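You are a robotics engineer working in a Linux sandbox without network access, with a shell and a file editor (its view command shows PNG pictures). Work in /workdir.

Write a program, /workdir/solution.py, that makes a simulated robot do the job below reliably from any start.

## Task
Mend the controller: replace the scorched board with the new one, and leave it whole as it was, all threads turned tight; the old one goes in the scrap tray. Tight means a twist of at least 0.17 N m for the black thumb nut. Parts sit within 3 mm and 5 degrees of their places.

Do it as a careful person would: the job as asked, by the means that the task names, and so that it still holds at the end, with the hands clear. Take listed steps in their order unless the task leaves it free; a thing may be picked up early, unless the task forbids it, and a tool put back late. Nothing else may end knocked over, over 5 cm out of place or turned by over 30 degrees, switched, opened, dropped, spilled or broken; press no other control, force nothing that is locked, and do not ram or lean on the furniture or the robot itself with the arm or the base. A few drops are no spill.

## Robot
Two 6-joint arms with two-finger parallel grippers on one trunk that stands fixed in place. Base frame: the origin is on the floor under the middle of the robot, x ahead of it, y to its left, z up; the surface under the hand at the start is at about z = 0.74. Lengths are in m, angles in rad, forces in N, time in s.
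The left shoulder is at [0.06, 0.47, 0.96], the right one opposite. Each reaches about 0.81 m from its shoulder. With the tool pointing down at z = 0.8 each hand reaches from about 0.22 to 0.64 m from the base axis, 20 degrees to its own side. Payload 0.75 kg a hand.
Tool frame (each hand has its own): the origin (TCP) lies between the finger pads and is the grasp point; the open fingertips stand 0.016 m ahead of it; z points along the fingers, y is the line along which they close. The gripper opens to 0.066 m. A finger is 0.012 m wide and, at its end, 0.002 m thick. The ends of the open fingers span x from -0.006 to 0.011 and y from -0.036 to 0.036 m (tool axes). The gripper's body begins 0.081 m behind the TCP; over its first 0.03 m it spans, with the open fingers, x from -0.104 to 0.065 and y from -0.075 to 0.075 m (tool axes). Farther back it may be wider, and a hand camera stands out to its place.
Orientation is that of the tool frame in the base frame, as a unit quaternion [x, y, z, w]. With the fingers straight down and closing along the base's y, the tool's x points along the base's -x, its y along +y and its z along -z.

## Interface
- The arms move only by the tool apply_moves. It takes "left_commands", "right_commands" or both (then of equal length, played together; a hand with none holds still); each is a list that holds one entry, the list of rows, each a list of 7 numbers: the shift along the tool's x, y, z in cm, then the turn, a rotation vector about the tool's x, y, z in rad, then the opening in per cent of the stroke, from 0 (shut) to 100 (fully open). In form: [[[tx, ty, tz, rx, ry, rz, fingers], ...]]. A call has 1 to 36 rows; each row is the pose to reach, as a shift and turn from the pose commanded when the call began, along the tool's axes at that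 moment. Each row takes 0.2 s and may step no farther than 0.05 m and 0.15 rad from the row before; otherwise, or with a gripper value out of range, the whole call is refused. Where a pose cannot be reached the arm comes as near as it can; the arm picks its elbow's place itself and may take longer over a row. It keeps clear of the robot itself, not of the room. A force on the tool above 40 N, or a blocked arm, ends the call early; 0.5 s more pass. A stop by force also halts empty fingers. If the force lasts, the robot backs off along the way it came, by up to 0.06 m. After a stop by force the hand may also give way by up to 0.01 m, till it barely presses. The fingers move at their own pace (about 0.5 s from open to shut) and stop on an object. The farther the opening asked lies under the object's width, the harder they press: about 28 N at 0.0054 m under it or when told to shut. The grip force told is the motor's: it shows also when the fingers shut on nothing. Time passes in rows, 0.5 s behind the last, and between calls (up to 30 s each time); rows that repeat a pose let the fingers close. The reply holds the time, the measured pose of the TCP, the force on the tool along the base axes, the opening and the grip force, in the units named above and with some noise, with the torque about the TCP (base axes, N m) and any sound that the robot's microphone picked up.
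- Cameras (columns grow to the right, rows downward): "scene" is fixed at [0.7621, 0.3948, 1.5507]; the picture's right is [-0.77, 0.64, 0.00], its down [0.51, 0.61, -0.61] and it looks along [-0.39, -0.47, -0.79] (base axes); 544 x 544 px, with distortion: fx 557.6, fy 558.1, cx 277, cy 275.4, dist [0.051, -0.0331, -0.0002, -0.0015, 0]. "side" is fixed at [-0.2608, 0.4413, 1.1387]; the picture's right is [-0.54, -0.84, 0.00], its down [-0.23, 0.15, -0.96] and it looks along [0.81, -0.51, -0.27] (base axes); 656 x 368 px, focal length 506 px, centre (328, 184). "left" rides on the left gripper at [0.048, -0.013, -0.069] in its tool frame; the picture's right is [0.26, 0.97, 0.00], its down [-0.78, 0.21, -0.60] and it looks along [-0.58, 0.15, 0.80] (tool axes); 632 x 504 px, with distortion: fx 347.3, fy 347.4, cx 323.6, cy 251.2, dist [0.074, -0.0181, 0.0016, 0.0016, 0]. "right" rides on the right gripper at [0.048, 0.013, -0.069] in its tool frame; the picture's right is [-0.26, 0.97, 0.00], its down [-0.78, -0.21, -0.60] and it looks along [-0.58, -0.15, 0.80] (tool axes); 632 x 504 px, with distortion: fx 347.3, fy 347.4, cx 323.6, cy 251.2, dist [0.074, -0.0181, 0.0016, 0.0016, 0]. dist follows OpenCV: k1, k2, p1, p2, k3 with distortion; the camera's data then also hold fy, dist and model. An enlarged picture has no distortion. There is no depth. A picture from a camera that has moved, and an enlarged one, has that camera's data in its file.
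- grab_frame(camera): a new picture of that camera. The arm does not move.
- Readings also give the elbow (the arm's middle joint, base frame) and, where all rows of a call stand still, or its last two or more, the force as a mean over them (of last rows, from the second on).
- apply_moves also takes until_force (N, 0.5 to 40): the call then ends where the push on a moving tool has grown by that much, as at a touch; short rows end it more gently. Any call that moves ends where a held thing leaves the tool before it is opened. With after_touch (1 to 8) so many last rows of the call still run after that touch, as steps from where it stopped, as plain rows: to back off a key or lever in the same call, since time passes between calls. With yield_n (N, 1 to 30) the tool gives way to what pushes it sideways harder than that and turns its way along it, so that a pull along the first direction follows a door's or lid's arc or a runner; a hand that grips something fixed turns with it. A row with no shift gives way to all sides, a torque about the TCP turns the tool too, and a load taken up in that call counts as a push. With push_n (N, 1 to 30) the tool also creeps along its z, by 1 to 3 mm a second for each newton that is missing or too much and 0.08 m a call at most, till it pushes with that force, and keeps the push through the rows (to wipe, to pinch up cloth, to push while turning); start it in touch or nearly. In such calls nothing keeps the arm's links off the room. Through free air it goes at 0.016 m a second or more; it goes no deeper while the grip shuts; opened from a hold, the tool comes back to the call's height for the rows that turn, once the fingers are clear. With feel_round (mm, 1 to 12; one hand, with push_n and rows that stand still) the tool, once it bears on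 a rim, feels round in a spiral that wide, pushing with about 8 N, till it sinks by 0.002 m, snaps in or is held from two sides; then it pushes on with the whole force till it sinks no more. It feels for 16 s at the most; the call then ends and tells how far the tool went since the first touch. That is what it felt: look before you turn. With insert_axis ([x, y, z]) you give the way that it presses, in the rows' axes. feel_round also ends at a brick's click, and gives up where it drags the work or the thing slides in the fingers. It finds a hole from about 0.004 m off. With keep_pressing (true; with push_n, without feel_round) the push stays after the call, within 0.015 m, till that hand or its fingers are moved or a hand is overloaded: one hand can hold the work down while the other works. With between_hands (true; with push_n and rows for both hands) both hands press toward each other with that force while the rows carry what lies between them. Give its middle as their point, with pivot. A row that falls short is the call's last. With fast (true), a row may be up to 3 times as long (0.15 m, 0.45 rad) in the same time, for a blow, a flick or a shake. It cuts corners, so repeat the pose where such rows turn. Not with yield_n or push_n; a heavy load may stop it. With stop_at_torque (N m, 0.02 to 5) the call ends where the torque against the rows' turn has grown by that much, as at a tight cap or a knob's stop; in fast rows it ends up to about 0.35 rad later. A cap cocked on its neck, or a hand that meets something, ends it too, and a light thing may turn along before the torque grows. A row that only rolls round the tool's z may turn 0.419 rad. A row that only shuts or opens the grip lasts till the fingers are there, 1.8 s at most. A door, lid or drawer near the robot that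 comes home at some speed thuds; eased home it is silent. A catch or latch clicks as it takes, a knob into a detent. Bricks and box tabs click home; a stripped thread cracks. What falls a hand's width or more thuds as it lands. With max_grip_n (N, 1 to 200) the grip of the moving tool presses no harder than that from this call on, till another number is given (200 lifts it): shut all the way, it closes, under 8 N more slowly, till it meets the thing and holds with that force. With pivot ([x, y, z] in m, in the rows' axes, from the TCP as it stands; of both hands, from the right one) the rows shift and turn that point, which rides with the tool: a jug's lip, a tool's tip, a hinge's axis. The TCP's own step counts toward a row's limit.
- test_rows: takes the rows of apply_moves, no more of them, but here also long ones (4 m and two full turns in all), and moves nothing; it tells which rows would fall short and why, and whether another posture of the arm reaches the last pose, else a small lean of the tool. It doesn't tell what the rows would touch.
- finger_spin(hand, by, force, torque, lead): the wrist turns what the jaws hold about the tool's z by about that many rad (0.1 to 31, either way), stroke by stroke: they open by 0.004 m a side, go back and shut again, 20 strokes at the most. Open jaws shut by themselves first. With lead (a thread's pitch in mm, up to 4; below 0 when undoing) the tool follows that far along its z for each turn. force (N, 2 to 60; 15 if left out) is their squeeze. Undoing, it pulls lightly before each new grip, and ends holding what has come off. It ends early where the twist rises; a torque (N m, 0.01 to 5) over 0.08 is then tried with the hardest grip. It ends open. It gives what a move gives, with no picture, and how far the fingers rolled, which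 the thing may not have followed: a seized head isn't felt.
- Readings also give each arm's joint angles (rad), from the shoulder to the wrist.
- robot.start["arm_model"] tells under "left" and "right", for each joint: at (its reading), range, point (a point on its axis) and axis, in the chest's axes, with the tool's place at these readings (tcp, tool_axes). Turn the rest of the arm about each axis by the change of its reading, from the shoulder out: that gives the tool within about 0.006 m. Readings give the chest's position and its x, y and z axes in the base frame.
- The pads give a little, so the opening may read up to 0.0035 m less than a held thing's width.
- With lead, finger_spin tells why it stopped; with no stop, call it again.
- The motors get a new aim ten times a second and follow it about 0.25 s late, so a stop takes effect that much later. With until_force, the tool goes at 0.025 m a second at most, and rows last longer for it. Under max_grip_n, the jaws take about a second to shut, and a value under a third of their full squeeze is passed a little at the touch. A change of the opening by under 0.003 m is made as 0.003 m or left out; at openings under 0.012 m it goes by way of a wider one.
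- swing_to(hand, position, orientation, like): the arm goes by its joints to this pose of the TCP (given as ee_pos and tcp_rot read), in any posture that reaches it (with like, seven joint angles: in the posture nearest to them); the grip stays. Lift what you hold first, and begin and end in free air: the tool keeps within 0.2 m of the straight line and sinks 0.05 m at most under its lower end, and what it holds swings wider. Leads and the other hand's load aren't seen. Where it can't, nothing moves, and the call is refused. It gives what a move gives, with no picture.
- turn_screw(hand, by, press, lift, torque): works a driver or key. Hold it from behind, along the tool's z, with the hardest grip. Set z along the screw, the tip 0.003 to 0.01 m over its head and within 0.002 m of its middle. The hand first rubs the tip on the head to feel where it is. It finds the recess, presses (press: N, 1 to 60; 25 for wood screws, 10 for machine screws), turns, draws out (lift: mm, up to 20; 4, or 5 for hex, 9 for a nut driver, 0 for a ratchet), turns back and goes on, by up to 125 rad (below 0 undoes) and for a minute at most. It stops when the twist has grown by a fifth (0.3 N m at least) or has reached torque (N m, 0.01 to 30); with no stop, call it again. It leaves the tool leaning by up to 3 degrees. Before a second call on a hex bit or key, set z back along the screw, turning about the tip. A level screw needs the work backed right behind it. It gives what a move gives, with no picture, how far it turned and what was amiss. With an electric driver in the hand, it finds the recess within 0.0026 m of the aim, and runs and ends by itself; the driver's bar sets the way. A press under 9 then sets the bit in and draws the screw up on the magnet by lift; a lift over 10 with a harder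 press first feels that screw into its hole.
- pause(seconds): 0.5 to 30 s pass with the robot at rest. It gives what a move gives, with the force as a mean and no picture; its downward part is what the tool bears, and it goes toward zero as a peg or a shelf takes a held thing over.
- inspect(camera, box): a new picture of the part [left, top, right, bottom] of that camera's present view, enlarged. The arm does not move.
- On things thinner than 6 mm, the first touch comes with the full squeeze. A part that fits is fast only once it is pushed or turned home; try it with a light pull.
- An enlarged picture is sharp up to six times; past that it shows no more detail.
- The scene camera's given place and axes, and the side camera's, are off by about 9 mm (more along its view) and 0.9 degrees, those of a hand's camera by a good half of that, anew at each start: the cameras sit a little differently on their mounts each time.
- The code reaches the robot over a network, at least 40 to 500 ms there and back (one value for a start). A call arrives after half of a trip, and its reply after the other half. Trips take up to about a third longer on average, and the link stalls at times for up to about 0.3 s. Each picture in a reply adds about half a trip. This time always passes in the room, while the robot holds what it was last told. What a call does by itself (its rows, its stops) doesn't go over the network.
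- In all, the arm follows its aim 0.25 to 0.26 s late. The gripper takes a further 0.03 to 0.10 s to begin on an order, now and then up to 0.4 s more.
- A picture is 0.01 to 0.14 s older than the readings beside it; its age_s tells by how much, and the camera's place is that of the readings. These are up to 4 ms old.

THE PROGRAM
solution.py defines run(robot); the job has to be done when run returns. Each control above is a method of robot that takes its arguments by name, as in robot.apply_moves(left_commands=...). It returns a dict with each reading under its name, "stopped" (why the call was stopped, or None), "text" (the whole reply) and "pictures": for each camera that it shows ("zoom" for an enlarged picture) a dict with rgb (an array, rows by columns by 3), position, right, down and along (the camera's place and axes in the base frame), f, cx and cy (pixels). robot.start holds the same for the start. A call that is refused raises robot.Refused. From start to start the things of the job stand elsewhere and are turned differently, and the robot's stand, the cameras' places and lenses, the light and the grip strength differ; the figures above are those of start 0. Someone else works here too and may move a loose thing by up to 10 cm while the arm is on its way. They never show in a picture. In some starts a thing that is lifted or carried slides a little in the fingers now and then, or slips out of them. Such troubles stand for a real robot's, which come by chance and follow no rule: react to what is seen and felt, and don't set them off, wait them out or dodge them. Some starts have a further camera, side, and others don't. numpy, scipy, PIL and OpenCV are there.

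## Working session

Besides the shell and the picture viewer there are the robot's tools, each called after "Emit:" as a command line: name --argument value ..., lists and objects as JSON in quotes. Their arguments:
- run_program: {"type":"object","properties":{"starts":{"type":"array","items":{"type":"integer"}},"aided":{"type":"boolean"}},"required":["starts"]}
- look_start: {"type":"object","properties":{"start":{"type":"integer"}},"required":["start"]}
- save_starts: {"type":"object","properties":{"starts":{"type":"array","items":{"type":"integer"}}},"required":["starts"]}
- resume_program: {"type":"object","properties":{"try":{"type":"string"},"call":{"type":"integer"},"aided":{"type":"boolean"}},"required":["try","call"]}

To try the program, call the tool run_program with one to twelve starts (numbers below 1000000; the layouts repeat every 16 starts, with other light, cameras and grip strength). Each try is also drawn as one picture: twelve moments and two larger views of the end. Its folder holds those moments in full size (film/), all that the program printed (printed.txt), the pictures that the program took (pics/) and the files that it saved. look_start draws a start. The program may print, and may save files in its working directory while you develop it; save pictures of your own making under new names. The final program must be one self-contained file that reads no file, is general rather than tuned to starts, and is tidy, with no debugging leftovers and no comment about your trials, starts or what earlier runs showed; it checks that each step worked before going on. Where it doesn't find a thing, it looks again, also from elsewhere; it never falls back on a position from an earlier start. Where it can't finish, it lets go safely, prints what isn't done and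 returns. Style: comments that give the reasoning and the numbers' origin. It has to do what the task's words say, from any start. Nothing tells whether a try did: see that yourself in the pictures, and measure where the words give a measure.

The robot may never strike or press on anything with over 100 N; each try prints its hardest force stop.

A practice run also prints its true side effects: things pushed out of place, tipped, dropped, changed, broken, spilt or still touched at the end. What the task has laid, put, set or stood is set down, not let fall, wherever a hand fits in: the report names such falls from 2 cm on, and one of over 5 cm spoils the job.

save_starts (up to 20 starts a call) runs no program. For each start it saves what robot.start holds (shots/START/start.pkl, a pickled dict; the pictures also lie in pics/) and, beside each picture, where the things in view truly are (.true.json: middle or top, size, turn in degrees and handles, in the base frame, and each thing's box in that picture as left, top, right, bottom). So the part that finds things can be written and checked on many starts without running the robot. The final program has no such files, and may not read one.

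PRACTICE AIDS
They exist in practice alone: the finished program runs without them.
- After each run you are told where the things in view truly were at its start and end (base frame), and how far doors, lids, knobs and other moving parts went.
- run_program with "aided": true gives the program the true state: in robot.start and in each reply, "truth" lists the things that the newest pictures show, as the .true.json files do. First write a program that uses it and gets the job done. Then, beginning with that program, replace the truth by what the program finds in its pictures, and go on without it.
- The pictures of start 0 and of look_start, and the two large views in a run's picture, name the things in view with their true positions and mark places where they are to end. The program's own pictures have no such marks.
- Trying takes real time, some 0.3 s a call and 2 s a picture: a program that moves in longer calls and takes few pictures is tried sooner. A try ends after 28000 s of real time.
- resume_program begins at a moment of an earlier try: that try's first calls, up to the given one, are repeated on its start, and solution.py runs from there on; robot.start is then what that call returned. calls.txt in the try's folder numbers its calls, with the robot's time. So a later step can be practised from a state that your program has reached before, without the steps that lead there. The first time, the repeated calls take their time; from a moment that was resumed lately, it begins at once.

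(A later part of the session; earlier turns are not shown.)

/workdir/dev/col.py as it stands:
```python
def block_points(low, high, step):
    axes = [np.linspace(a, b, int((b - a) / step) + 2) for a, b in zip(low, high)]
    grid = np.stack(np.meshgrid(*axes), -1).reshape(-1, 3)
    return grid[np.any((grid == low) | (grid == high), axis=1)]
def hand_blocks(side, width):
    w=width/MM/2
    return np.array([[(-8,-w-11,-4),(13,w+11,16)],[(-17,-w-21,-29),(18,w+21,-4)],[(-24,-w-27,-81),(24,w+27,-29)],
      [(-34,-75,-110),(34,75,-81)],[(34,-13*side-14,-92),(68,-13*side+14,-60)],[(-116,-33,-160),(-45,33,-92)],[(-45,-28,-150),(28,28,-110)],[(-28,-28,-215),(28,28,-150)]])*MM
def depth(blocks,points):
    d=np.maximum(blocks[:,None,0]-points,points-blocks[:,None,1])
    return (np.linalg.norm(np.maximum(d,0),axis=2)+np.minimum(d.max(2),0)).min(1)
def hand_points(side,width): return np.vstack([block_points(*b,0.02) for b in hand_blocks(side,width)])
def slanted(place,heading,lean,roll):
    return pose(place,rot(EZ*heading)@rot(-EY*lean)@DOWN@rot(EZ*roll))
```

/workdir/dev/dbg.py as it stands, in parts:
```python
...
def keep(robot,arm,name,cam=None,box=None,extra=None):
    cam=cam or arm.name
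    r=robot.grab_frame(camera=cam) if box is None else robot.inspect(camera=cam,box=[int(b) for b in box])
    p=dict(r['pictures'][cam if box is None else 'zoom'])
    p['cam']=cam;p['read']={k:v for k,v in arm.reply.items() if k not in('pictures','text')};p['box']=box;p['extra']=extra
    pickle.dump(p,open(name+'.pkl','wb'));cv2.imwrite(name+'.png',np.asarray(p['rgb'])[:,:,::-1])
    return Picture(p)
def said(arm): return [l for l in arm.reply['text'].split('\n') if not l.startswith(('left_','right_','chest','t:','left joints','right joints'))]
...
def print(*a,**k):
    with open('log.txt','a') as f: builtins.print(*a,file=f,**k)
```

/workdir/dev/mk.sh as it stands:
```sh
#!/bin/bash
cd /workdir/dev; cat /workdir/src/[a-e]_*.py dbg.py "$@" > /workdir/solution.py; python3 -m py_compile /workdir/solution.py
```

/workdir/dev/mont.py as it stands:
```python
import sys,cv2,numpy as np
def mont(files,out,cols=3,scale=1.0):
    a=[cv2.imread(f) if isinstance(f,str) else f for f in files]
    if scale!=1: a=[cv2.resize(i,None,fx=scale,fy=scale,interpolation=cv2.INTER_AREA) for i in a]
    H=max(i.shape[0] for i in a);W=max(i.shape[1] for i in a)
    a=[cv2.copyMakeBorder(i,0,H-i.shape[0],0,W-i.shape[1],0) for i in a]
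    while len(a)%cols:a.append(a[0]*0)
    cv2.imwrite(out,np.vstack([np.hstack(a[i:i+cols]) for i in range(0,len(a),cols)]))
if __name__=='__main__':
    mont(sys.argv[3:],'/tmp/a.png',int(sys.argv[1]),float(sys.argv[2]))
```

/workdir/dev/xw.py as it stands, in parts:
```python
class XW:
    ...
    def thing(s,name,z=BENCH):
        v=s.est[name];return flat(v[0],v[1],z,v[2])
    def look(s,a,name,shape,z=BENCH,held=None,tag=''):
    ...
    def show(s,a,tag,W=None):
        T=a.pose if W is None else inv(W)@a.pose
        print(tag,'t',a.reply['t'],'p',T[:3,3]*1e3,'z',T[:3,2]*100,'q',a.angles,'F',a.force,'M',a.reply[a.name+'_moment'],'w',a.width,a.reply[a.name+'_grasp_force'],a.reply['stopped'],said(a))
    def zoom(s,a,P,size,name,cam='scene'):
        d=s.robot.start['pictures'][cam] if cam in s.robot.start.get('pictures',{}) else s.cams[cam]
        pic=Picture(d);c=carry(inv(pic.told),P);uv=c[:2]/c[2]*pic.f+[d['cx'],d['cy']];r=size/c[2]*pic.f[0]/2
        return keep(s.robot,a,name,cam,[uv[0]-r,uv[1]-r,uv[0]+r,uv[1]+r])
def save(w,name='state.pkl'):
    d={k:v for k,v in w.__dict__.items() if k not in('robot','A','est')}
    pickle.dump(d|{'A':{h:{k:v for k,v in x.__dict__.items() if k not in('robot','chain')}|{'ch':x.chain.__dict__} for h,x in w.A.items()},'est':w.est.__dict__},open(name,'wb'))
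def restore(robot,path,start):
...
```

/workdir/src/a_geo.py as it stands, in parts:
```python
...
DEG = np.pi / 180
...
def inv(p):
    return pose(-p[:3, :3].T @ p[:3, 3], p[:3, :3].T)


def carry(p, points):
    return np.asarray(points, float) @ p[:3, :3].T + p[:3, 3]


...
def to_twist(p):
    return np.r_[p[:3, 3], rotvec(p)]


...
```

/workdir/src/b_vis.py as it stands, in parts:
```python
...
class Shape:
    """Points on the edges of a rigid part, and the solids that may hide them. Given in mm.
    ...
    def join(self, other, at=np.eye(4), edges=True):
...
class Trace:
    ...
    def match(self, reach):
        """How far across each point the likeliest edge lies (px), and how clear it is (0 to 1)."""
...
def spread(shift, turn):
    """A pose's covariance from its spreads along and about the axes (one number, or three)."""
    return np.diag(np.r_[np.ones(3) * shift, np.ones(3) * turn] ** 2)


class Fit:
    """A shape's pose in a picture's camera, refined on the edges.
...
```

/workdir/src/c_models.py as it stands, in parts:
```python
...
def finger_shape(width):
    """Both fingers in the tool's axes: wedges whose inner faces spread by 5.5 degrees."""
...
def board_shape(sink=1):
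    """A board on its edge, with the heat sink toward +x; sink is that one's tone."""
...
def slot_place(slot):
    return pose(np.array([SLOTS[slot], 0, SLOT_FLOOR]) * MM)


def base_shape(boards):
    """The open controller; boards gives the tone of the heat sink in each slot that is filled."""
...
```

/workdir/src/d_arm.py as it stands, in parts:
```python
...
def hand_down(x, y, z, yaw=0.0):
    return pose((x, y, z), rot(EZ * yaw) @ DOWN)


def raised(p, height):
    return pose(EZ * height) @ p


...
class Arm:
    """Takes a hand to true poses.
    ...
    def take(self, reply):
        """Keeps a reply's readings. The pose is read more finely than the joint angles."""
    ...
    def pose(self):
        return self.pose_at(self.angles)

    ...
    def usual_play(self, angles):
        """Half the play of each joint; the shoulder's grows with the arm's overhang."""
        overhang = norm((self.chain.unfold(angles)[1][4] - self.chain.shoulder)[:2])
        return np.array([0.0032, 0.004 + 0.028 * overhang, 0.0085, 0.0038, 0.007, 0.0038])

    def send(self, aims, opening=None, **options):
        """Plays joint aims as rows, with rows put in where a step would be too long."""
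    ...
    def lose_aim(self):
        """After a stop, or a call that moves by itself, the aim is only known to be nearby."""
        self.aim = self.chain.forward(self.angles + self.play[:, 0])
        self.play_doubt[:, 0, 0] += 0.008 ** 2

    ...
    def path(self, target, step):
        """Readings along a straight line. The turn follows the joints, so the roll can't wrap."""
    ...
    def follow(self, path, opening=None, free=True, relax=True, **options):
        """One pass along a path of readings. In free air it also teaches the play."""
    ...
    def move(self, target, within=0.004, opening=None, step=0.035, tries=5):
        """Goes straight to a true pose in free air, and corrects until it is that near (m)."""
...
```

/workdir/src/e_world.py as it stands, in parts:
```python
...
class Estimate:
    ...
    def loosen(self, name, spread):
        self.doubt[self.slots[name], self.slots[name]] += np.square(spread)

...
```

Emit:
resume_program --try "009_start5" --call 229

```text
start 5: the program ran to its end; ended at 494 s after 46 calls; force stops 1, the hardest at 43 N; side effects: dr old is still touched; picture: runs/012_start5/film.png
truly, at the start (base frame, m): controller base middle [0.311, -0.047, 0.78], turned -66.0 degrees; fan hood middle [0.311, -0.047, 0.791], turned -66.0 degrees; board middle [0.425, -0.197, 0.773], turned -97.0 degrees; black thumb nut middle [0.285, 0.011, 0.821], turned -66.0 degrees; black thumb nut middle [0.336, -0.105, 0.821], turned -66.0 degrees; scrap top [0.395, 0.23, 0.744], turned -90.0 degrees; scrap tray middle [0.395, 0.23, 0.754], turned -90.0 degrees; card rest middle [0.425, -0.194, 0.751], turned -97.0 degrees; controller leaflet middle [0.635, 0.075, 0.873], turned -105.0 degrees
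truly, at the end (base frame, m): controller base middle [0.306, -0.065, 0.78], turned -64.0 degrees; fan hood middle [0.348, -0.334, 0.777], turned -90.0 degrees; board middle [0.292, -0.037, 0.781], turned -64.0 degrees; board middle [0.306, -0.065, 0.781], turned -64.0 degrees; board middle [0.425, -0.197, 0.773], turned -97.0 degrees; black thumb nut middle [0.25, -0.224, 0.747], turned 19.0 degrees; black thumb nut middle [0.25, -0.284, 0.747], turned 18.0 degrees; scorched board middle [0.32, -0.093, 0.808], turned -63.0 degrees; scrap top [0.395, 0.23, 0.744], turned -90.0 degrees; card rest middle [0.425, -0.194, 0.751], turned -97.0 degrees; scrap tray middle [0.395, 0.23, 0.754], turned -90.0 degrees; controller leaflet middle [0.635, 0.075, 0.873], turned -105.0 degrees
truly, parts that move: mailer right inner wall turns from 90 (shut) to 0 (open) degrees: 0 at the start, 0 to 0 on the way, 0 at the end
```

```bash
cd /workdir; dev/lastlog 400; cd runs/012_start5;  python3 ../../dev/mont.py 3 1.0 zp.png z5.png z10.png z15.png zs.png g1.png
```

```text
runs/012_start5/
eye 0.9851851851851852 [ 0.7   1.38 -0.64  0.94 -0.71  7.36]
look 30 ctl share 0.89 847 inn [ 4.16 -1.5   1.96 -0.33 -0.04  2.63]
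look 31 ctl share 0.86 735 inn [-0.04 -1.76  0.04 -0.43 -0.17 -0.07]
look 32 ctl share 0.82 551 inn [ 0.18 -1.08  0.42 -0.18 -0.08 -0.07]
pre t 440.6 p [-34.67  -1.52 116.67] z [ 58.38  27.85 -76.26] q [ 1.26  0.51  1.71 -0.91  0.49  1.39] F [ 0.4 -3.9  0.3] M [0.08, 0.01, 0.13] w 0.0 17.5 None []
look 33 ctl share 0.83 527 inn [ 0.17 -0.82  0.16 -0.16 -0.   -0.1 ]
pre t 443.1 p [-36.55  -2.22  84.51] z [ 58.27  27.15 -76.6 ] q [ 1.26  0.57  1.73 -1.03  0.43  1.52] F [-0.3 -0.5 -0.6] M [0.0, 0.02, -0.03] w 0.0 17.3 None []
press t 448.5 p [-27.71  -1.31  83.71] z [ 62.19  27.65 -73.26] q [ 1.26  0.59  1.73 -1.19  0.41  1.68] F [-6.32 12.78 18.99] M [0.27, -0.02, 0.15] w 0.0 16.7 None []
press t 453.2 p [-27.17  -1.36  83.71] z [ 62.28  27.76 -73.15] q [ 1.26  0.59  1.73 -1.19  0.41  1.69] F [-7.49 15.17 23.64] M [0.29, -0.01, 0.11] w 0.0 17.0 None []
look 34 ctl share 0.87 881 inn [-0.05  0.83  1.75 -0.28 -0.04  0.01]
look 35 ctl share 0.79 833 inn [ 0.2  -0.36 -0.4  -0.24 -0.04 -0.11]
look 36 ctl share 0.80 604 inn [-0.25 -0.25  0.08 -0.22  0.07  0.04]
at t 469.8 p [33.19  2.08 66.26] z [  -0.21    0.66 -100.  ] q [0.95 0.6  1.57 0.04 0.97 0.46] F [ 1.  -1.4  5.2] M [0.51, 0.29, 0.01] w 0.024 0.0 None ['stops so far: 1, the hardest at 43 N']
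grip t 472.1 p [32.99  1.95 66.37] z [  -0.17    0.86 -100.  ] q [0.95 0.6  1.57 0.04 0.97 0.47] F [ 1.74 -0.46  2.7 ] M [0.53, 0.24, -0.04] w 0.0109 33.4 None ['stops so far: 1, the hardest at 43 N']
pull 1 t 473.7 p [32.87  1.25 66.37] z [  -0.02    0.63 -100.  ] q [0.95 0.6  1.57 0.04 0.97 0.47] F [ 1.7   0.46 -1.73] M [0.84, 0.14, -0.09] w 0.0109 32.8 None ['stops so far: 1, the hardest at 43 N']
    [-0.82, 0.72, 0.57] [0.2973, -0.0322, 0.826]
pull 2 t 475.0 p [33.04  0.62 66.45] z [   0.05    0.   -100.  ] q [0.95 0.6  1.57 0.04 0.98 0.47] F [ 2.72  1.82 -2.86] M [0.83, 0.04, -0.18] w 0.0109 33.2 None ['stops so far: 1, the hardest at 43 N']
    [-1.04, 0.39, 0.84] [0.2968, -0.0324, 0.826]
pull 3 t 476.3 p [33.42 -0.66 66.64] z [   0.31   -0.66 -100.  ] q [0.95 0.6  1.57 0.04 0.99 0.47] F [ 2.78  1.98 -3.83] M [0.72, 0.0, -0.22] w 0.0109 33.3 None ['stops so far: 1, the hardest at 43 N']
    [-1.61, -0.28, 1.2] [0.2962, -0.0327, 0.8262]
pull 4 t 477.6 p [33.76 -1.81 67.04] z [  0.61  -1.13 -99.99] q [0.95 0.6  1.57 0.04 1.   0.48] F [ 2.17  2.77 -5.39] M [0.57, -0.14, -0.26] w 0.0109 32.8 None ['stops so far: 1, the hardest at 43 N']
    [-1.29, -1.12, 1.74] [0.2957, -0.0331, 0.8265]
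pull 5 t 478.9 p [34.   -2.46 67.55] z [  0.96  -1.41 -99.99] q [0.95 0.6  1.56 0.04 1.   0.48] F [ 2.78  3.13 -6.82] M [0.54, -0.09, -0.21] w 0.0112 32.8 None ['stops so far: 1, the hardest at 43 N']
    [-1.81, -0.9, 2.53] [0.2954, -0.0334, 0.8266]
pull 6 t 480.6 p [34.48 -3.34 67.84] z [  1.22  -2.08 -99.97] q [0.95 0.6  1.56 0.04 1.01 0.48] F [ 2.7   2.51 -7.92] M [0.13, -0.08, -0.21] w 0.0112 33.1 None ['stops so far: 1, the hardest at 43 N']
    [-2.08, -1.6, 3.05] [0.2951, -0.0337, 0.827]
pull 7 t 481.9 p [34.74 -3.68 68.06] z [  1.45  -1.93 -99.97] q [0.95 0.59 1.56 0.04 1.01 0.48] F [ 3.76  4.56 -8.84] M [0.15, -0.26, -0.24] w 0.0112 32.7 None ['stops so far: 1, the hardest at 43 N']
    [-1.82, -1.88, 2.65] [0.2951, -0.0341, 0.8273]
pull 8 t 483.2 p [35.03 -4.48 68.35] z [  1.56  -2.36 -99.96] q [0.95 0.59 1.56 0.04 1.01 0.48] F [ 4.35  5.53 -9.12] M [0.11, -0.24, -0.26] w 0.0112 33.3 None ['stops so far: 1, the hardest at 43 N']
    [-1.76, -2.16, 2.81] [0.295, -0.0343, 0.8275]
pull 9 t 484.5 p [35.45 -5.47 69.15] z [  1.67  -2.79 -99.95] q [0.95 0.59 1.57 0.04 1.02 0.48] F [  4.07   5.91 -10.38] M [0.14, -0.29, -0.27] w 0.0112 33.4 None ['stops so far: 1, the hardest at 43 N']
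    [-1.43, -2.38, 3.59] [0.2949, -0.0345, 0.8278]
pull 10 t 485.8 p [36.12 -6.09 77.97] z [  1.73  -2.78 -99.95] q [0.95 0.57 1.56 0.04 1.04 0.47] F [ 1.12  1.39 -4.71] M [0.07, -0.08, -0.06] w 0.0112 32.7 None ['heard: pop', 'stops so far: 1, the hardest at 43 N']
    [0.22, -1.06, 0.51] [0.2975, -0.0333, 0.8278]
pull 11 t 487.5 p [35.92 -6.3  81.19] z [  1.79  -2.57 -99.95] q [0.95 0.57 1.56 0.04 1.04 0.47] F [ 1.4   0.32 -3.34] M [0.05, -0.07, -0.02] w 0.0112 33.1 None ['stops so far: 1, the hardest at 43 N']
    [-0.15, -0.45, 0.14] [0.2976, -0.033, 0.8275]
pull 12 t 488.8 p [36.04 -6.34 83.9 ] z [  1.8   -2.57 -99.95] q [0.95 0.56 1.56 0.04 1.05 0.47] F [ 0.81 -0.19 -3.27] M [0.07, -0.06, -0.03] w 0.0112 33.1 None ['stops so far: 1, the hardest at 43 N']
    [0.13, -0.23, -0.05] [0.2977, -0.0329, 0.8274]
pull 13 t 490.1 p [36.11 -6.47 86.81] z [  1.82  -2.56 -99.95] q [0.95 0.56 1.56 0.04 1.06 0.47] F [ 0.61 -0.03 -3.49] M [0.07, -0.09, -0.03] w 0.0109 33.1 None ['stops so far: 1, the hardest at 43 N']
    [-0.03, -0.44, 0.19] [0.2976, -0.0327, 0.8273]
pull 14 t 491.4 p [35.96 -6.82 89.92] z [  1.83  -2.55 -99.95] q [0.95 0.55 1.56 0.04 1.07 0.47] F [ 0.43 -0.6  -3.41] M [0.08, -0.06, -0.03] w 0.0109 33.2 None ['stops so far: 1, the hardest at 43 N']
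    [0.1, -0.27, -0.06] [0.2976, -0.0325, 0.8272]
pull 15 t 492.7 p [35.54 -7.04 93.23] z [  1.85  -2.54 -99.95] q [0.95 0.54 1.56 0.04 1.07 0.47] F [ 0.31 -0.36 -3.45] M [0.05, -0.11, 0.0] w 0.0109 32.5 None ['stops so far: 1, the hardest at 43 N']
    [-0.39, 0.03, 0.14] [0.2977, -0.0324, 0.8271]
```

View /tmp/a.png

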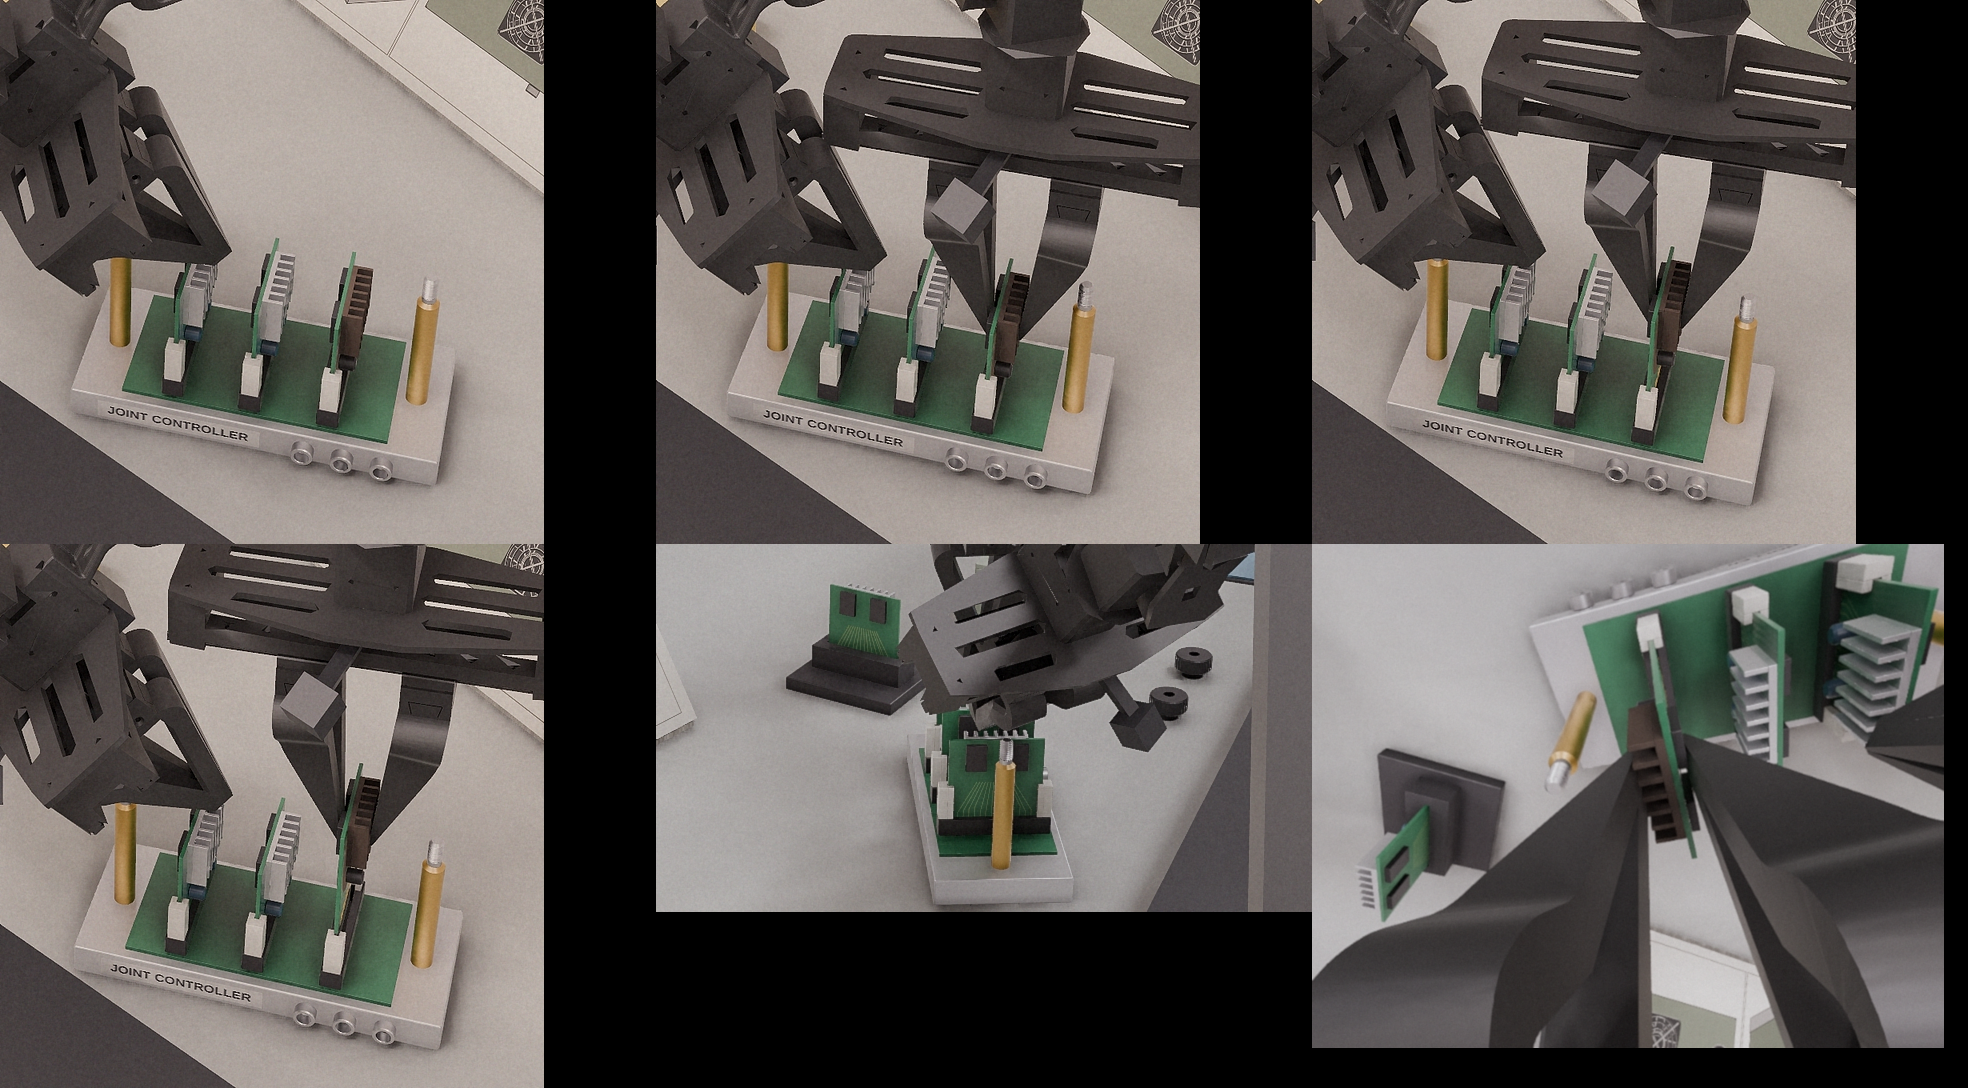

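```bash
cd /workdir; tail -3 runs/012_start5/calls.txt; cat > dev/e10.py <<'E'
def run(robot):
    w=restore(robot,'/workdir/runs/012_start5/state.pkl',5);a=w.A['right'];b=w.A['left']
    open_=base_shape({0:1,1:1});bs=board_shape(0)
    b.lose_aim();b.move(raised(b.pose,0.02)@pose((0,0,-0.06)),0.01);b.move(hand_down(0.3,0.25,0.95),0.02)
    a.move(raised(a.pose,0.012),0.003)
    W=w.thing('ctl');G=inv(hand_down(0.033,0,0.0664,np.pi/2))@slot_place(2)
    def held(G,s=1):
        pic=keep(robot,a,'b%d'%w.n)
        f=Fit(pic,bs,a.eye@G,spread(np.array([0.0007,0.003,0.003])*s,np.array([0.04,0.008,0.008])*s),Shape().join(finger_shape(a.width),a.eye).solids)
        G2=inv(a.eye)@f.seen;print('held',f.share,f.count,to_twist(inv(G)@G2)*[1e3,1e3,1e3,1/DEG,1/DEG,1/DEG],np.sqrt(np.diag(f.doubt))*[1e3,1e3,1e3,1/DEG,1/DEG,1/DEG])
        cv2.imwrite('bd%d.png'%w.n,drawt(pic,f.trace));return G2
    G=held(G);G=held(G)
    w.est.loosen('ctl',[0.004,0.004,0.03])
    def at(h): return w.thing('ctl')@slot_place(2)@pose((0,0,0.026+h))@inv(G)
    def rel(tag):
        f=w.look(a,'ctl',open_,held=(bs,G));B=inv(slot_place(2))@inv(f.seen)@a.eye@G
        print(tag,'board in slot',to_twist(B)*[1e3,1e3,1e3,1/DEG,1/DEG,1/DEG],'F',a.force,said(a))
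    rel('start')
    for h in(0.008,0.004,0.002):
        a.move(at(h),0.0003,tries=8);rel('h %g'%h)
    save(w,'s0.pkl');print('call here',a.reply['t'])
    for h in(-0.001,-0.004,-0.008):
        a.follow(a.path(at(h),0.001),free=False);rel('h %g'%h);G=held(G,0.3)
    w.zoom(a,carry(W,(0.03,0,0.05)),0.12,'z0')
    for i in range(2):
        a.take(robot.apply_moves(right_commands=[[[0,0,0,0,0,0,0]]*15],push_n=8+8*i));rel('push');G=held(G,0.3)
    w.zoom(a,carry(W,(0.03,0,0.05)),0.12,'z1')
    save(w)
def drawt(pic,t,s=2):
    im=cv2.resize(pic.rgb[:,:,::-1],None,fx=s,fy=s,interpolation=cv2.INTER_CUBIC)
    sh,cl=t.match(3)
    for p,a,b in zip(t.pixels,sh,cl):
        cv2.circle(im,tuple((((p+0.5)*s-0.5)*16).round().astype(int)),16,(0,255,0) if abs(a)<1 and b>0.3 else (0,0,255),-1,cv2.LINE_AA,4)
    return im
E
dev/mk.sh xw.py col.py e10.py
```

```text
273 492.9 s inspect
274 493.2 s grab_frame
275 493.6 s inspect
```

Emit:
resume_program --try "012_start5" --call 275

```text
start 5: the program ran to its end; ended at 558 s after 45 calls; force stops 1, the hardest at 43 N; side effects: dr old is still touched; picture: runs/013_start5/film.png
truly, at the start (base frame, m): controller base middle [0.311, -0.047, 0.78], turned -66.0 degrees; fan hood middle [0.311, -0.047, 0.791], turned -66.0 degrees; board middle [0.425, -0.197, 0.773], turned -97.0 degrees; black thumb nut middle [0.285, 0.011, 0.821], turned -66.0 degrees; black thumb nut middle [0.336, -0.105, 0.821], turned -66.0 degrees; scrap top [0.395, 0.23, 0.744], turned -90.0 degrees; scrap tray middle [0.395, 0.23, 0.754], turned -90.0 degrees; card rest middle [0.425, -0.194, 0.751], turned -97.0 degrees; controller leaflet middle [0.635, 0.075, 0.873], turned -105.0 degrees
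truly, at the end (base frame, m): controller base middle [0.307, -0.063, 0.78], turned -64.0 degrees; fan hood middle [0.348, -0.334, 0.777], turned -90.0 degrees; board middle [0.293, -0.035, 0.781], turned -64.0 degrees; board middle [0.307, -0.063, 0.781], turned -64.0 degrees; board middle [0.425, -0.197, 0.773], turned -97.0 degrees; black thumb nut middle [0.25, -0.224, 0.747], turned 19.0 degrees; black thumb nut middle [0.25, -0.284, 0.747], turned 18.0 degrees; scorched board middle [0.321, -0.092, 0.782], turned -64.0 degrees; scrap top [0.395, 0.23, 0.744], turned -90.0 degrees; card rest middle [0.425, -0.194, 0.751], turned -97.0 degrees; scrap tray middle [0.395, 0.23, 0.754], turned -90.0 degrees; controller leaflet middle [0.635, 0.075, 0.873], turned -105.0 degrees; label middle [0.393, 0.6, 0.815], turned -90.0 degrees; label feeder middle [0.426, 0.6, 0.777], turned -90.0 degrees
truly, parts that move: mailer right inner wall turns from 90 (shut) to 0 (open) degrees: 0 at the start, 0 to 0 on the way, 0 at the end
```

```bash
cd /workdir; dev/lastlog 250; cd runs/013_start5; ls; python3 ../../dev/mont.py 3 1.0 z0.png z1.png $(ls bd*.png | head -1)
```

```text
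runs/013_start5/
held 0.903954802259887 112 [ 0.13 -1.62 -0.07  0.32 -0.01 -0.27] [0.15 0.31 0.32 0.3  0.17 0.16]
held 0.9180790960451978 116 [ 0.01 -0.04  0.05 -0.   -0.01 -0.04] [0.14 0.33 0.33 0.31 0.17 0.16]
look 37 ctl share 0.69 711 inn [ 4.53 -8.98 -0.38 -0.29 -0.32 -1.27]
start board in slot [ 0.68 -2.18 36.76 -1.21 -0.95  1.27] F [-0.2  0.1 -0.2] ['stops so far: 1, the hardest at 43 N']
look 38 ctl share 0.83 804 inn [ 0.08 -0.15  0.35 -0.12 -0.05  0.04]
h 0.008 board in slot [ 0.48 -0.33 34.25 -0.04 -0.01  0.02] F [ 0.7  0.9 -0.8] ['stops so far: 1, the hardest at 43 N']
look 39 ctl share 0.83 793 inn [-0.54  0.22 -0.13 -0.08  0.09  0.01]
h 0.004 board in slot [ 0.1  -0.22 30.23  0.22  0.16 -0.07] F [ 1.   1.7 -1.2] ['stops so far: 1, the hardest at 43 N']
look 40 ctl share 0.83 777 inn [-0.29  0.01  0.1  -0.05  0.12 -0.06]
h 0.002 board in slot [ 0.3  -0.02 28.19  0.04 -0.1   0.46] F [-0.4 -0.7 -0.8] ['stops so far: 1, the hardest at 43 N']
call here 536.9
look 41 ctl share 0.83 757 inn [ 0.16 -0.04  0.07 -0.05 -0.05  0.03]
h -0.001 board in slot [-1.48 -0.35 24.65  0.15  0.05 -0.06] F [ 2.   2.4 -0.5] ['stops so far: 1, the hardest at 43 N']
held 0.9162011173184358 118 [ 0.08  0.18 -0.12  0.12 -0.05  0.11] [0.09 0.29 0.3  0.27 0.1  0.11]
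look 42 ctl share 0.83 736 inn [ 0.55  0.07 -0.1  -0.03 -0.08 -0.09]
h -0.004 board in slot [ 0.1  -0.03 21.74  0.12 -0.06 -0.05] F [ 0.6  1.4 -0.4] ['stops so far: 1, the hardest at 43 N']
held 0.8379888268156425 111 [ 0.   -0.04  0.02 -0.02 -0.03  0.07] [0.09 0.47 0.36 0.39 0.11 0.1 ]
look 43 ctl share 0.83 709 inn [-0.45  0.21 -0.07  0.1   0.06 -0.06]
h -0.008 board in slot [-0.06 -0.08 18.36  0.14  0.01  0.05] F [-0.1  0.8 -1.1] ['stops so far: 1, the hardest at 43 N']
held 0.8184357541899442 107 [ 0.    0.05 -0.03  0.03 -0.    0.04] [0.1  0.46 0.35 0.37 0.11 0.1 ]
look 44 ctl share 0.84 554 inn [-1.18  1.89 -0.14  0.01  0.05  0.27]
push board in slot [-0.32  0.7   0.79  0.99  0.47 -0.02] F [-0.44 -2.58  4.78] ['stops so far: 1, the hardest at 43 N']
held 0.7206703910614525 98 [-0.   -0.06  0.02 -0.07 -0.02  0.06] [0.1  0.47 0.36 0.38 0.12 0.11]
look 45 ctl share 0.83 546 inn [-0.49  0.43 -0.16 -0.2   0.04  0.36]
push board in slot [-0.44  0.75  0.71  1.07  0.53 -0.  ] F [-2.59 -6.3  16.93] ['stops so far: 1, the hardest at 43 N']
held 0.7443181818181818 99 [-0.01 -0.11  0.01 -0.15 -0.02  0.05] [0.1  0.45 0.35 0.36 0.12 0.11]
b36.pkl
b36.png
b41.pkl
b41.png
b42.pkl
b42.png
b43.pkl
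b43.png
b44.pkl
b44.png
b45.pkl
b45.png
bd36.png
bd41.png
bd42.png
bd43.png
bd44.png
bd45.png
calls.txt
film
film.png
log.txt
p037.pkl
p037.png
p038.pkl
p038.png
p039.pkl
p039.png
p040.pkl
p040.png
p041.pkl
p041.png
p042.pkl
p042.png
p043.pkl
p043.png
p044.pkl
p044.png
p045.pkl
p045.png
pics
printed.txt
s0.pkl
solution.py
state.pkl
z0.pkl
z0.png
z1.pkl
z1.png
```

View /tmp/a.png

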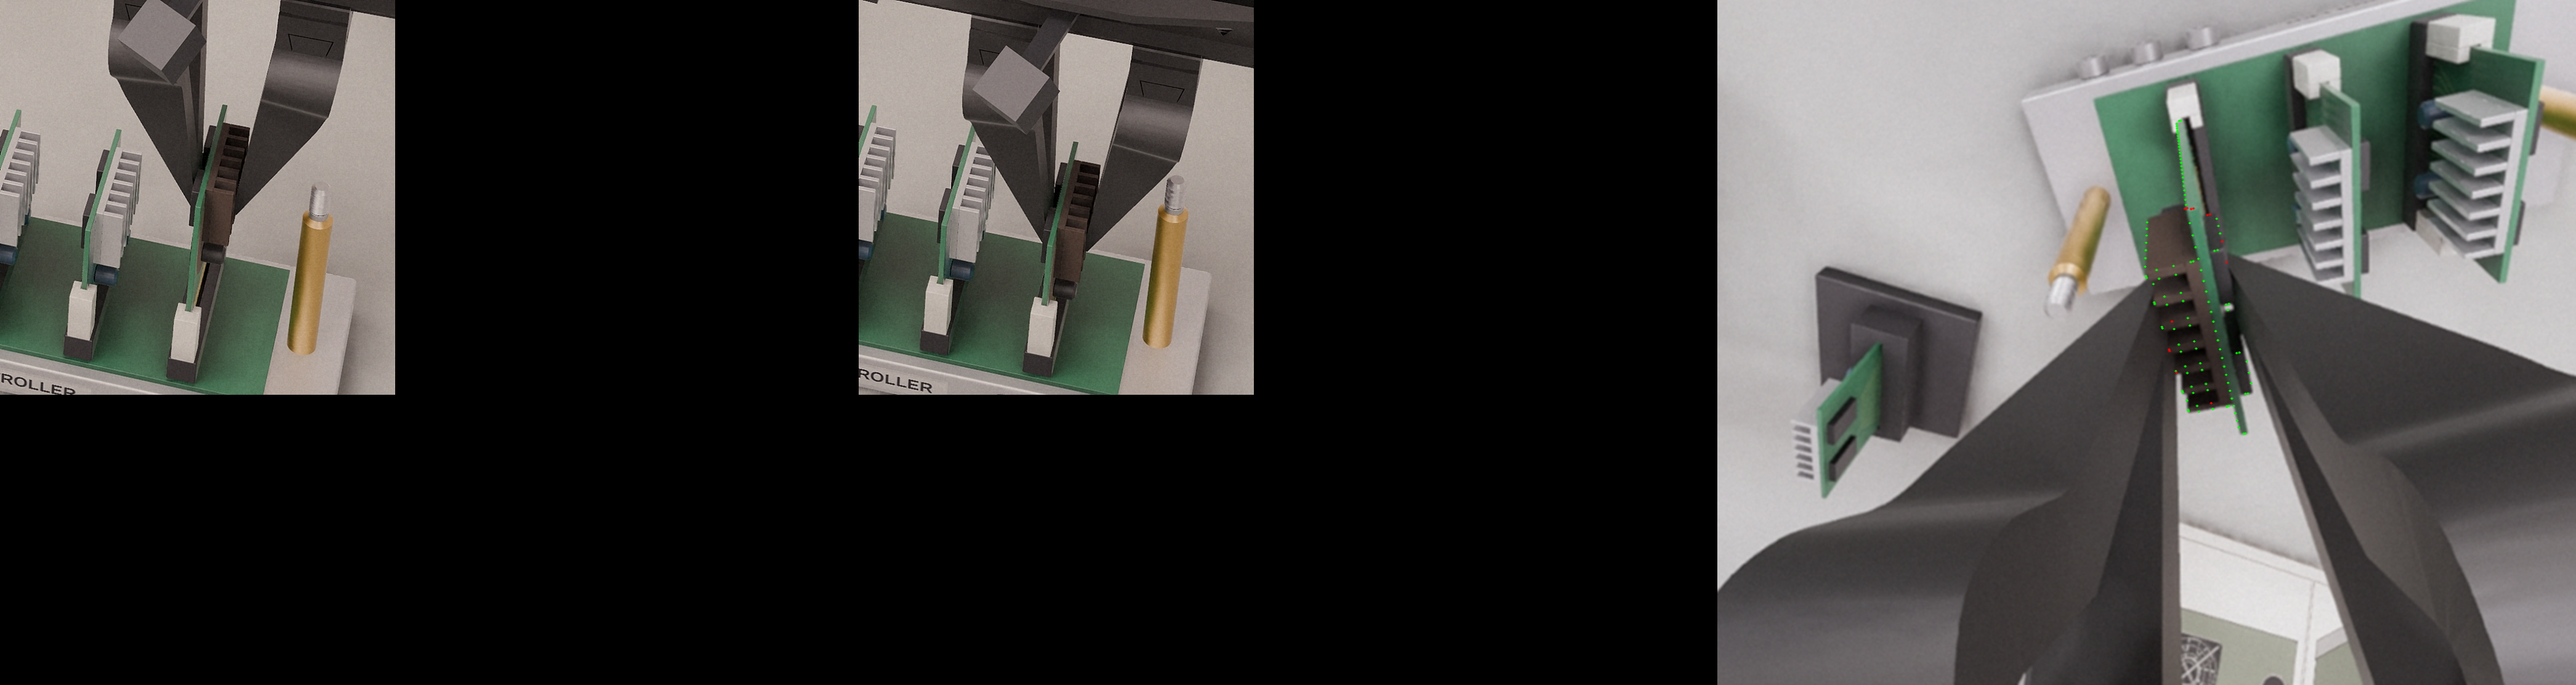

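```bash
cd /workdir; tail -3 runs/013_start5/calls.txt;  grep -n "536\.\|537\." runs/013_start5/calls.txt; cat runs/013_start5/printed.txt | head
```

```text
318 556.3 s grab_frame
319 557.0 s grab_frame
320 557.4 s inspect
302:302 536.9 s apply_moves
303:303 537.1 s grab_frame
```

```bash
cd /workdir; python3 - <<'E'
s=open('dev/e10.py').read()
head=s[:s.index("    b.lose_aim()")].replace('012_start5','013_start5')
mid=s[s.index("    W=w.thing('ctl');G="):s.index("    rel('start')")].replace("    w.est.loosen('ctl',[0.004,0.004,0.03])\n","")
tail=s[s.index("def drawt"):]
open('dev/e11.py','w').write(head+mid+'''
    rel('start')
    for f in(20,25,30):
        a.take(robot.apply_moves(right_commands=[[[0,0,0,0,0,0,0]]*12],push_n=f));rel('push %d'%f);G=held(G,0.3)
    a.lose_aim()
    print(a.reply['text'])
    a.take(robot.apply_moves(right_commands=[[[0,0,0,0,0,0,0]]*12],push_n=1));rel('relax')
    for k in range(8):
        a.take(robot.apply_moves(right_commands=[[[0,0,-0.3,0,0,0,0]]*3]));rel('pull %d'%k);w.show(a,'',W)
'''+tail)
E
dev/mk.sh xw.py col.py e11.py
```

```text
(no output)
```

Emit:
resume_program --try "013_start5" --call 320

```text
start 5: the program ran to its end; ended at 590 s after 30 calls; force stops 0; side effects: dr old is still touched; picture: runs/014_start5/film.png
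truly, at the start (base frame, m): controller base middle [0.311, -0.047, 0.78], turned -66.0 degrees; fan hood middle [0.311, -0.047, 0.791], turned -66.0 degrees; board middle [0.425, -0.197, 0.773], turned -97.0 degrees; black thumb nut middle [0.285, 0.011, 0.821], turned -66.0 degrees; black thumb nut middle [0.336, -0.105, 0.821], turned -66.0 degrees; scrap top [0.395, 0.23, 0.744], turned -90.0 degrees; scrap tray middle [0.395, 0.23, 0.754], turned -90.0 degrees; card rest middle [0.425, -0.194, 0.751], turned -97.0 degrees; controller leaflet middle [0.635, 0.075, 0.873], turned -105.0 degrees
truly, at the end (base frame, m): controller base middle [0.301, -0.07, 0.783], turned -64.0 degrees; fan hood middle [0.348, -0.334, 0.777], turned -90.0 degrees; board middle [0.288, -0.042, 0.783], turned -64.0 degrees; board middle [0.301, -0.071, 0.784], turned -64.0 degrees; board middle [0.425, -0.197, 0.773], turned -97.0 degrees; black thumb nut middle [0.25, -0.224, 0.747], turned 19.0 degrees; black thumb nut middle [0.25, -0.284, 0.747], turned 18.0 degrees; scorched board middle [0.315, -0.1, 0.784], turned -64.0 degrees; scrap top [0.395, 0.23, 0.744], turned -90.0 degrees; card rest middle [0.425, -0.194, 0.751], turned -97.0 degrees; scrap tray middle [0.395, 0.23, 0.754], turned -90.0 degrees; controller leaflet middle [0.635, 0.075, 0.873], turned -105.0 degrees; label middle [0.393, 0.6, 0.815], turned -90.0 degrees; label feeder middle [0.426, 0.6, 0.777], turned -90.0 degrees
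```

```bash
cd /workdir; dev/lastlog 200 | sed "s/'stops so far: 1, the hardest at 43 N'//" | grep -v "^look\|^left_"
```

```text
runs/014_start5/
held 0.7877906976744186 98 [ 0.27 -0.09 -1.07  1.21 -0.15  0.2 ] [0.23 0.54 0.43 0.43 0.27 0.17]
held 0.7777777777777778 97 [ 0.11  0.09 -0.05  0.07 -0.12  0.02] [0.25 0.5  0.41 0.43 0.29 0.16]
start board in slot [-0.32  2.31 -0.26  2.01  0.39  0.22] F [-2.59 -6.3  16.93] []
push 20 board in slot [-0.48  2.54 -0.34  2.15  0.46  0.18] F [-4.08 -8.43 21.  ] []
held 0.7687861271676301 96 [-0.01 -0.1  -0.   -0.17 -0.03  0.02] [0.1  0.32 0.34 0.29 0.11 0.11]
push 25 board in slot [-0.31  2.75 -1.2   2.17  0.49  0.07] F [ -5.19 -10.63  25.11] ['heard: snap', ]
held 0.7134502923976608 89 [ 0.02 -0.09 -0.25 -0.4  -0.03  0.06] [0.1  0.35 0.37 0.31 0.12 0.11]
push 30 board in slot [-0.36  2.85 -1.49  1.97  0.57  0.09] F [ -7.09 -13.26  30.65] []
held 0.7388888888888889 97 [ 0.03 -0.06 -0.11 -0.24 -0.02  0.05] [0.1  0.37 0.35 0.32 0.12 0.11]
t: 570.3
right_ee_pos: [0.3237, -0.0916, 0.8071]
right_tcp_rot: [-0.218, 0.976, 0.021, -0.004]
right_contact_force: [-5.1, -10.9, 29.1]
right_mean force: [-7.09, -13.26, 30.65]
right_moment: [-0.47, 0.21, 0.1]
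right_width: 0.0112
right_grasp_force: 33.3
right_joint angles: [0.946, 0.571, 0.0, 1.616, 0.047, 0.934, 0.476]
right_elbow: [0.1841, -0.2979, 1.18]
right joints allow a turn about the tool's z of: [2.443, -3.491]
chest position: [-0.0005, -0.0003, 0.9601]
chest axes: [[1.0, 0.0, 0.0005], [0.0, 1.0, 0.0002], [-0.0005, -0.0002, 1.0]]
stops so far: 1, the hardest at 43 N
relax board in slot [-0.02  2.18 -1.7   0.91  0.15  0.4 ] F [-1.21 -2.54  2.71] []
pull 0 board in slot [-0.    2.15 -1.71  0.88  0.13  0.4 ] F [-1.55 -2.67  0.13] []
 t 576.3 p [33.12  1.87 66.28] z [ -0.88   0.65 -99.99] q [0.95 0.57 1.61 0.05 0.95 0.48] F [-1.55 -2.67  0.13] M [0.13, -0.24, 0.01] w 0.0109 33.0 None []
pull 1 board in slot [ 0.04  2.09 -1.72  0.84  0.05  0.47] F [-0.94 -1.1  -2.59] []
 t 578.2 p [33.12  1.89 66.25] z [  -0.77    0.32 -100.  ] q [0.95 0.57 1.61 0.05 0.96 0.48] F [-0.94 -1.1  -2.59] M [0.22, -0.22, -0.04] w 0.0109 32.6 None []
pull 2 board in slot [ 0.07  2.06 -1.72  0.8   0.    0.52] F [ 0.2  -0.09 -3.07] []
 t 580.1 p [33.07  1.87 66.26] z [  -0.77    0.22 -100.  ] q [0.95 0.57 1.61 0.05 0.96 0.48] F [ 0.2  -0.09 -3.07] M [0.2, -0.18, -0.07] w 0.0109 33.2 None []
pull 3 board in slot [ 0.22  1.94 -1.72  0.65 -0.21  0.66] F [ 0.23  0.56 -4.22] []
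 t 582.0 p [33.2   1.62 66.33] z [  -0.22   -0.43 -100.  ] q [0.95 0.57 1.61 0.05 0.97 0.49] F [ 0.23  0.56 -4.22] M [0.25, -0.22, -0.11] w 0.0109 33.5 None []
pull 4 board in slot [ 0.24  1.93 -1.73  0.62 -0.24  0.69] F [ 0.09  0.84 -4.65] []
 t 583.9 p [33.11  1.86 66.38] z [  -0.15   -0.61 -100.  ] q [0.95 0.57 1.61 0.05 0.98 0.48] F [ 0.09  0.84 -4.65] M [0.22, -0.22, -0.07] w 0.0109 33.2 None []
pull 5 board in slot [ 0.25  1.9  -1.74  0.59 -0.21  0.71] F [-0.14 -0.07 -5.37] []
 t 585.9 p [32.93  1.82 66.65] z [  0.2   -0.98 -99.99] q [0.95 0.57 1.61 0.05 0.99 0.49] F [-0.14 -0.07 -5.37] M [0.12, -0.2, -0.05] w 0.0109 33.0 None []
pull 6 board in slot [ 0.22  1.91 -1.73  0.63 -0.13  0.67] F [ 0.21  0.22 -6.89] []
 t 587.8 p [32.84  2.1  66.63] z [   0.23   -0.95 -100.  ] q [0.95 0.57 1.61 0.05 0.99 0.49] F [ 0.21  0.22 -6.89] M [0.06, -0.14, -0.04] w 0.0109 32.6 None []
pull 7 board in slot [ 0.18  1.89 -1.74  0.6  -0.08  0.67] F [-0.03  0.52 -6.74] []
 t 589.7 p [32.79  2.19 66.73] z [  0.49  -1.28 -99.99] q [0.95 0.57 1.61 0.05 1.   0.49] F [-0.03  0.52 -6.74] M [0.05, -0.16, -0.09] w 0.0109 33.0 None []
```

```bash
cd /workdir; cat > dev/e12.py <<'E'
def run(robot):
    out={}
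    for h,P in(('right',(0.33,-0.07,0.92)),('right',(0.3,-0.3,0.90))):
        a=out.get('a') or Arm(robot,h);out['a']=a
        if P[1]>-0.1:
            b=Arm(robot,'left');b.move(hand_down(0.3,0.3,1.0),0.03)
        a.move(hand_down(*P),0.003);q0=a.angles.copy();half=a.usual_play(q0);L=[]
        def go(k,n=3):
            aim=q0+k*half;a.send([aim]*n);L.append((a.reply['t'],aim-q0,a.angles-q0,a.force,np.array(a.reply[h+'_moment'])))
        for k in np.r_[np.arange(0.2,2.5,0.2),np.arange(2.4,-2.5,-0.2),np.arange(-2.4,0.1,0.2)]: go(k)
        go(3,3);go(3,36);go(0,3);go(0,36);go(-0.6,36);go(-3,3);go(-3,36);go(3,1);go(3,1);go(3,1);go(-3,1);go(-3,1);go(-3,1);go(-20,6);go(-20,6);go(0,6);go(0,6);go(20,6);go(0,6);go(0,6)
        out[P]=(q0,half,L)
    del out['a'];pickle.dump(out,open('hy.pkl','wb'))
E
dev/mk.sh xw.py col.py e12.py
```

```text
(no output)
```

Emit:
run_program --starts '[5]' --aided true

```text
start 5: the program ran to its end; ended at 253 s after 143 calls; force stops 1, the hardest at 40 N; side effects: none; picture: runs/015_start5/film.png
truly, at the start (base frame, m): controller base middle [0.311, -0.047, 0.78], turned -66.0 degrees; fan hood middle [0.311, -0.047, 0.791], turned -66.0 degrees; board middle [0.425, -0.197, 0.773], turned -97.0 degrees; black thumb nut middle [0.285, 0.011, 0.821], turned -66.0 degrees; black thumb nut middle [0.336, -0.105, 0.821], turned -66.0 degrees; scrap top [0.395, 0.23, 0.744], turned -90.0 degrees; scrap tray middle [0.395, 0.23, 0.754], turned -90.0 degrees; card rest middle [0.425, -0.194, 0.751], turned -97.0 degrees; controller leaflet middle [0.635, 0.075, 0.873], turned -105.0 degrees
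truly, at the end (base frame, m): controller base middle [0.311, -0.047, 0.78], turned -66.0 degrees; fan hood middle [0.311, -0.047, 0.791], turned -66.0 degrees; board middle [0.425, -0.197, 0.773], turned -97.0 degrees; black thumb nut middle [0.285, 0.011, 0.821], turned -66.0 degrees; black thumb nut middle [0.336, -0.105, 0.821], turned -66.0 degrees; scrap top [0.395, 0.23, 0.744], turned -90.0 degrees; card rest middle [0.425, -0.194, 0.751], turned -97.0 degrees; scrap tray middle [0.395, 0.23, 0.754], turned -90.0 degrees; label middle [0.393, 0.6, 0.815], turned -90.0 degrees; label feeder middle [0.426, 0.6, 0.777], turned -90.0 degrees; controller leaflet middle [0.635, 0.075, 0.873], turned -105.0 degrees
```

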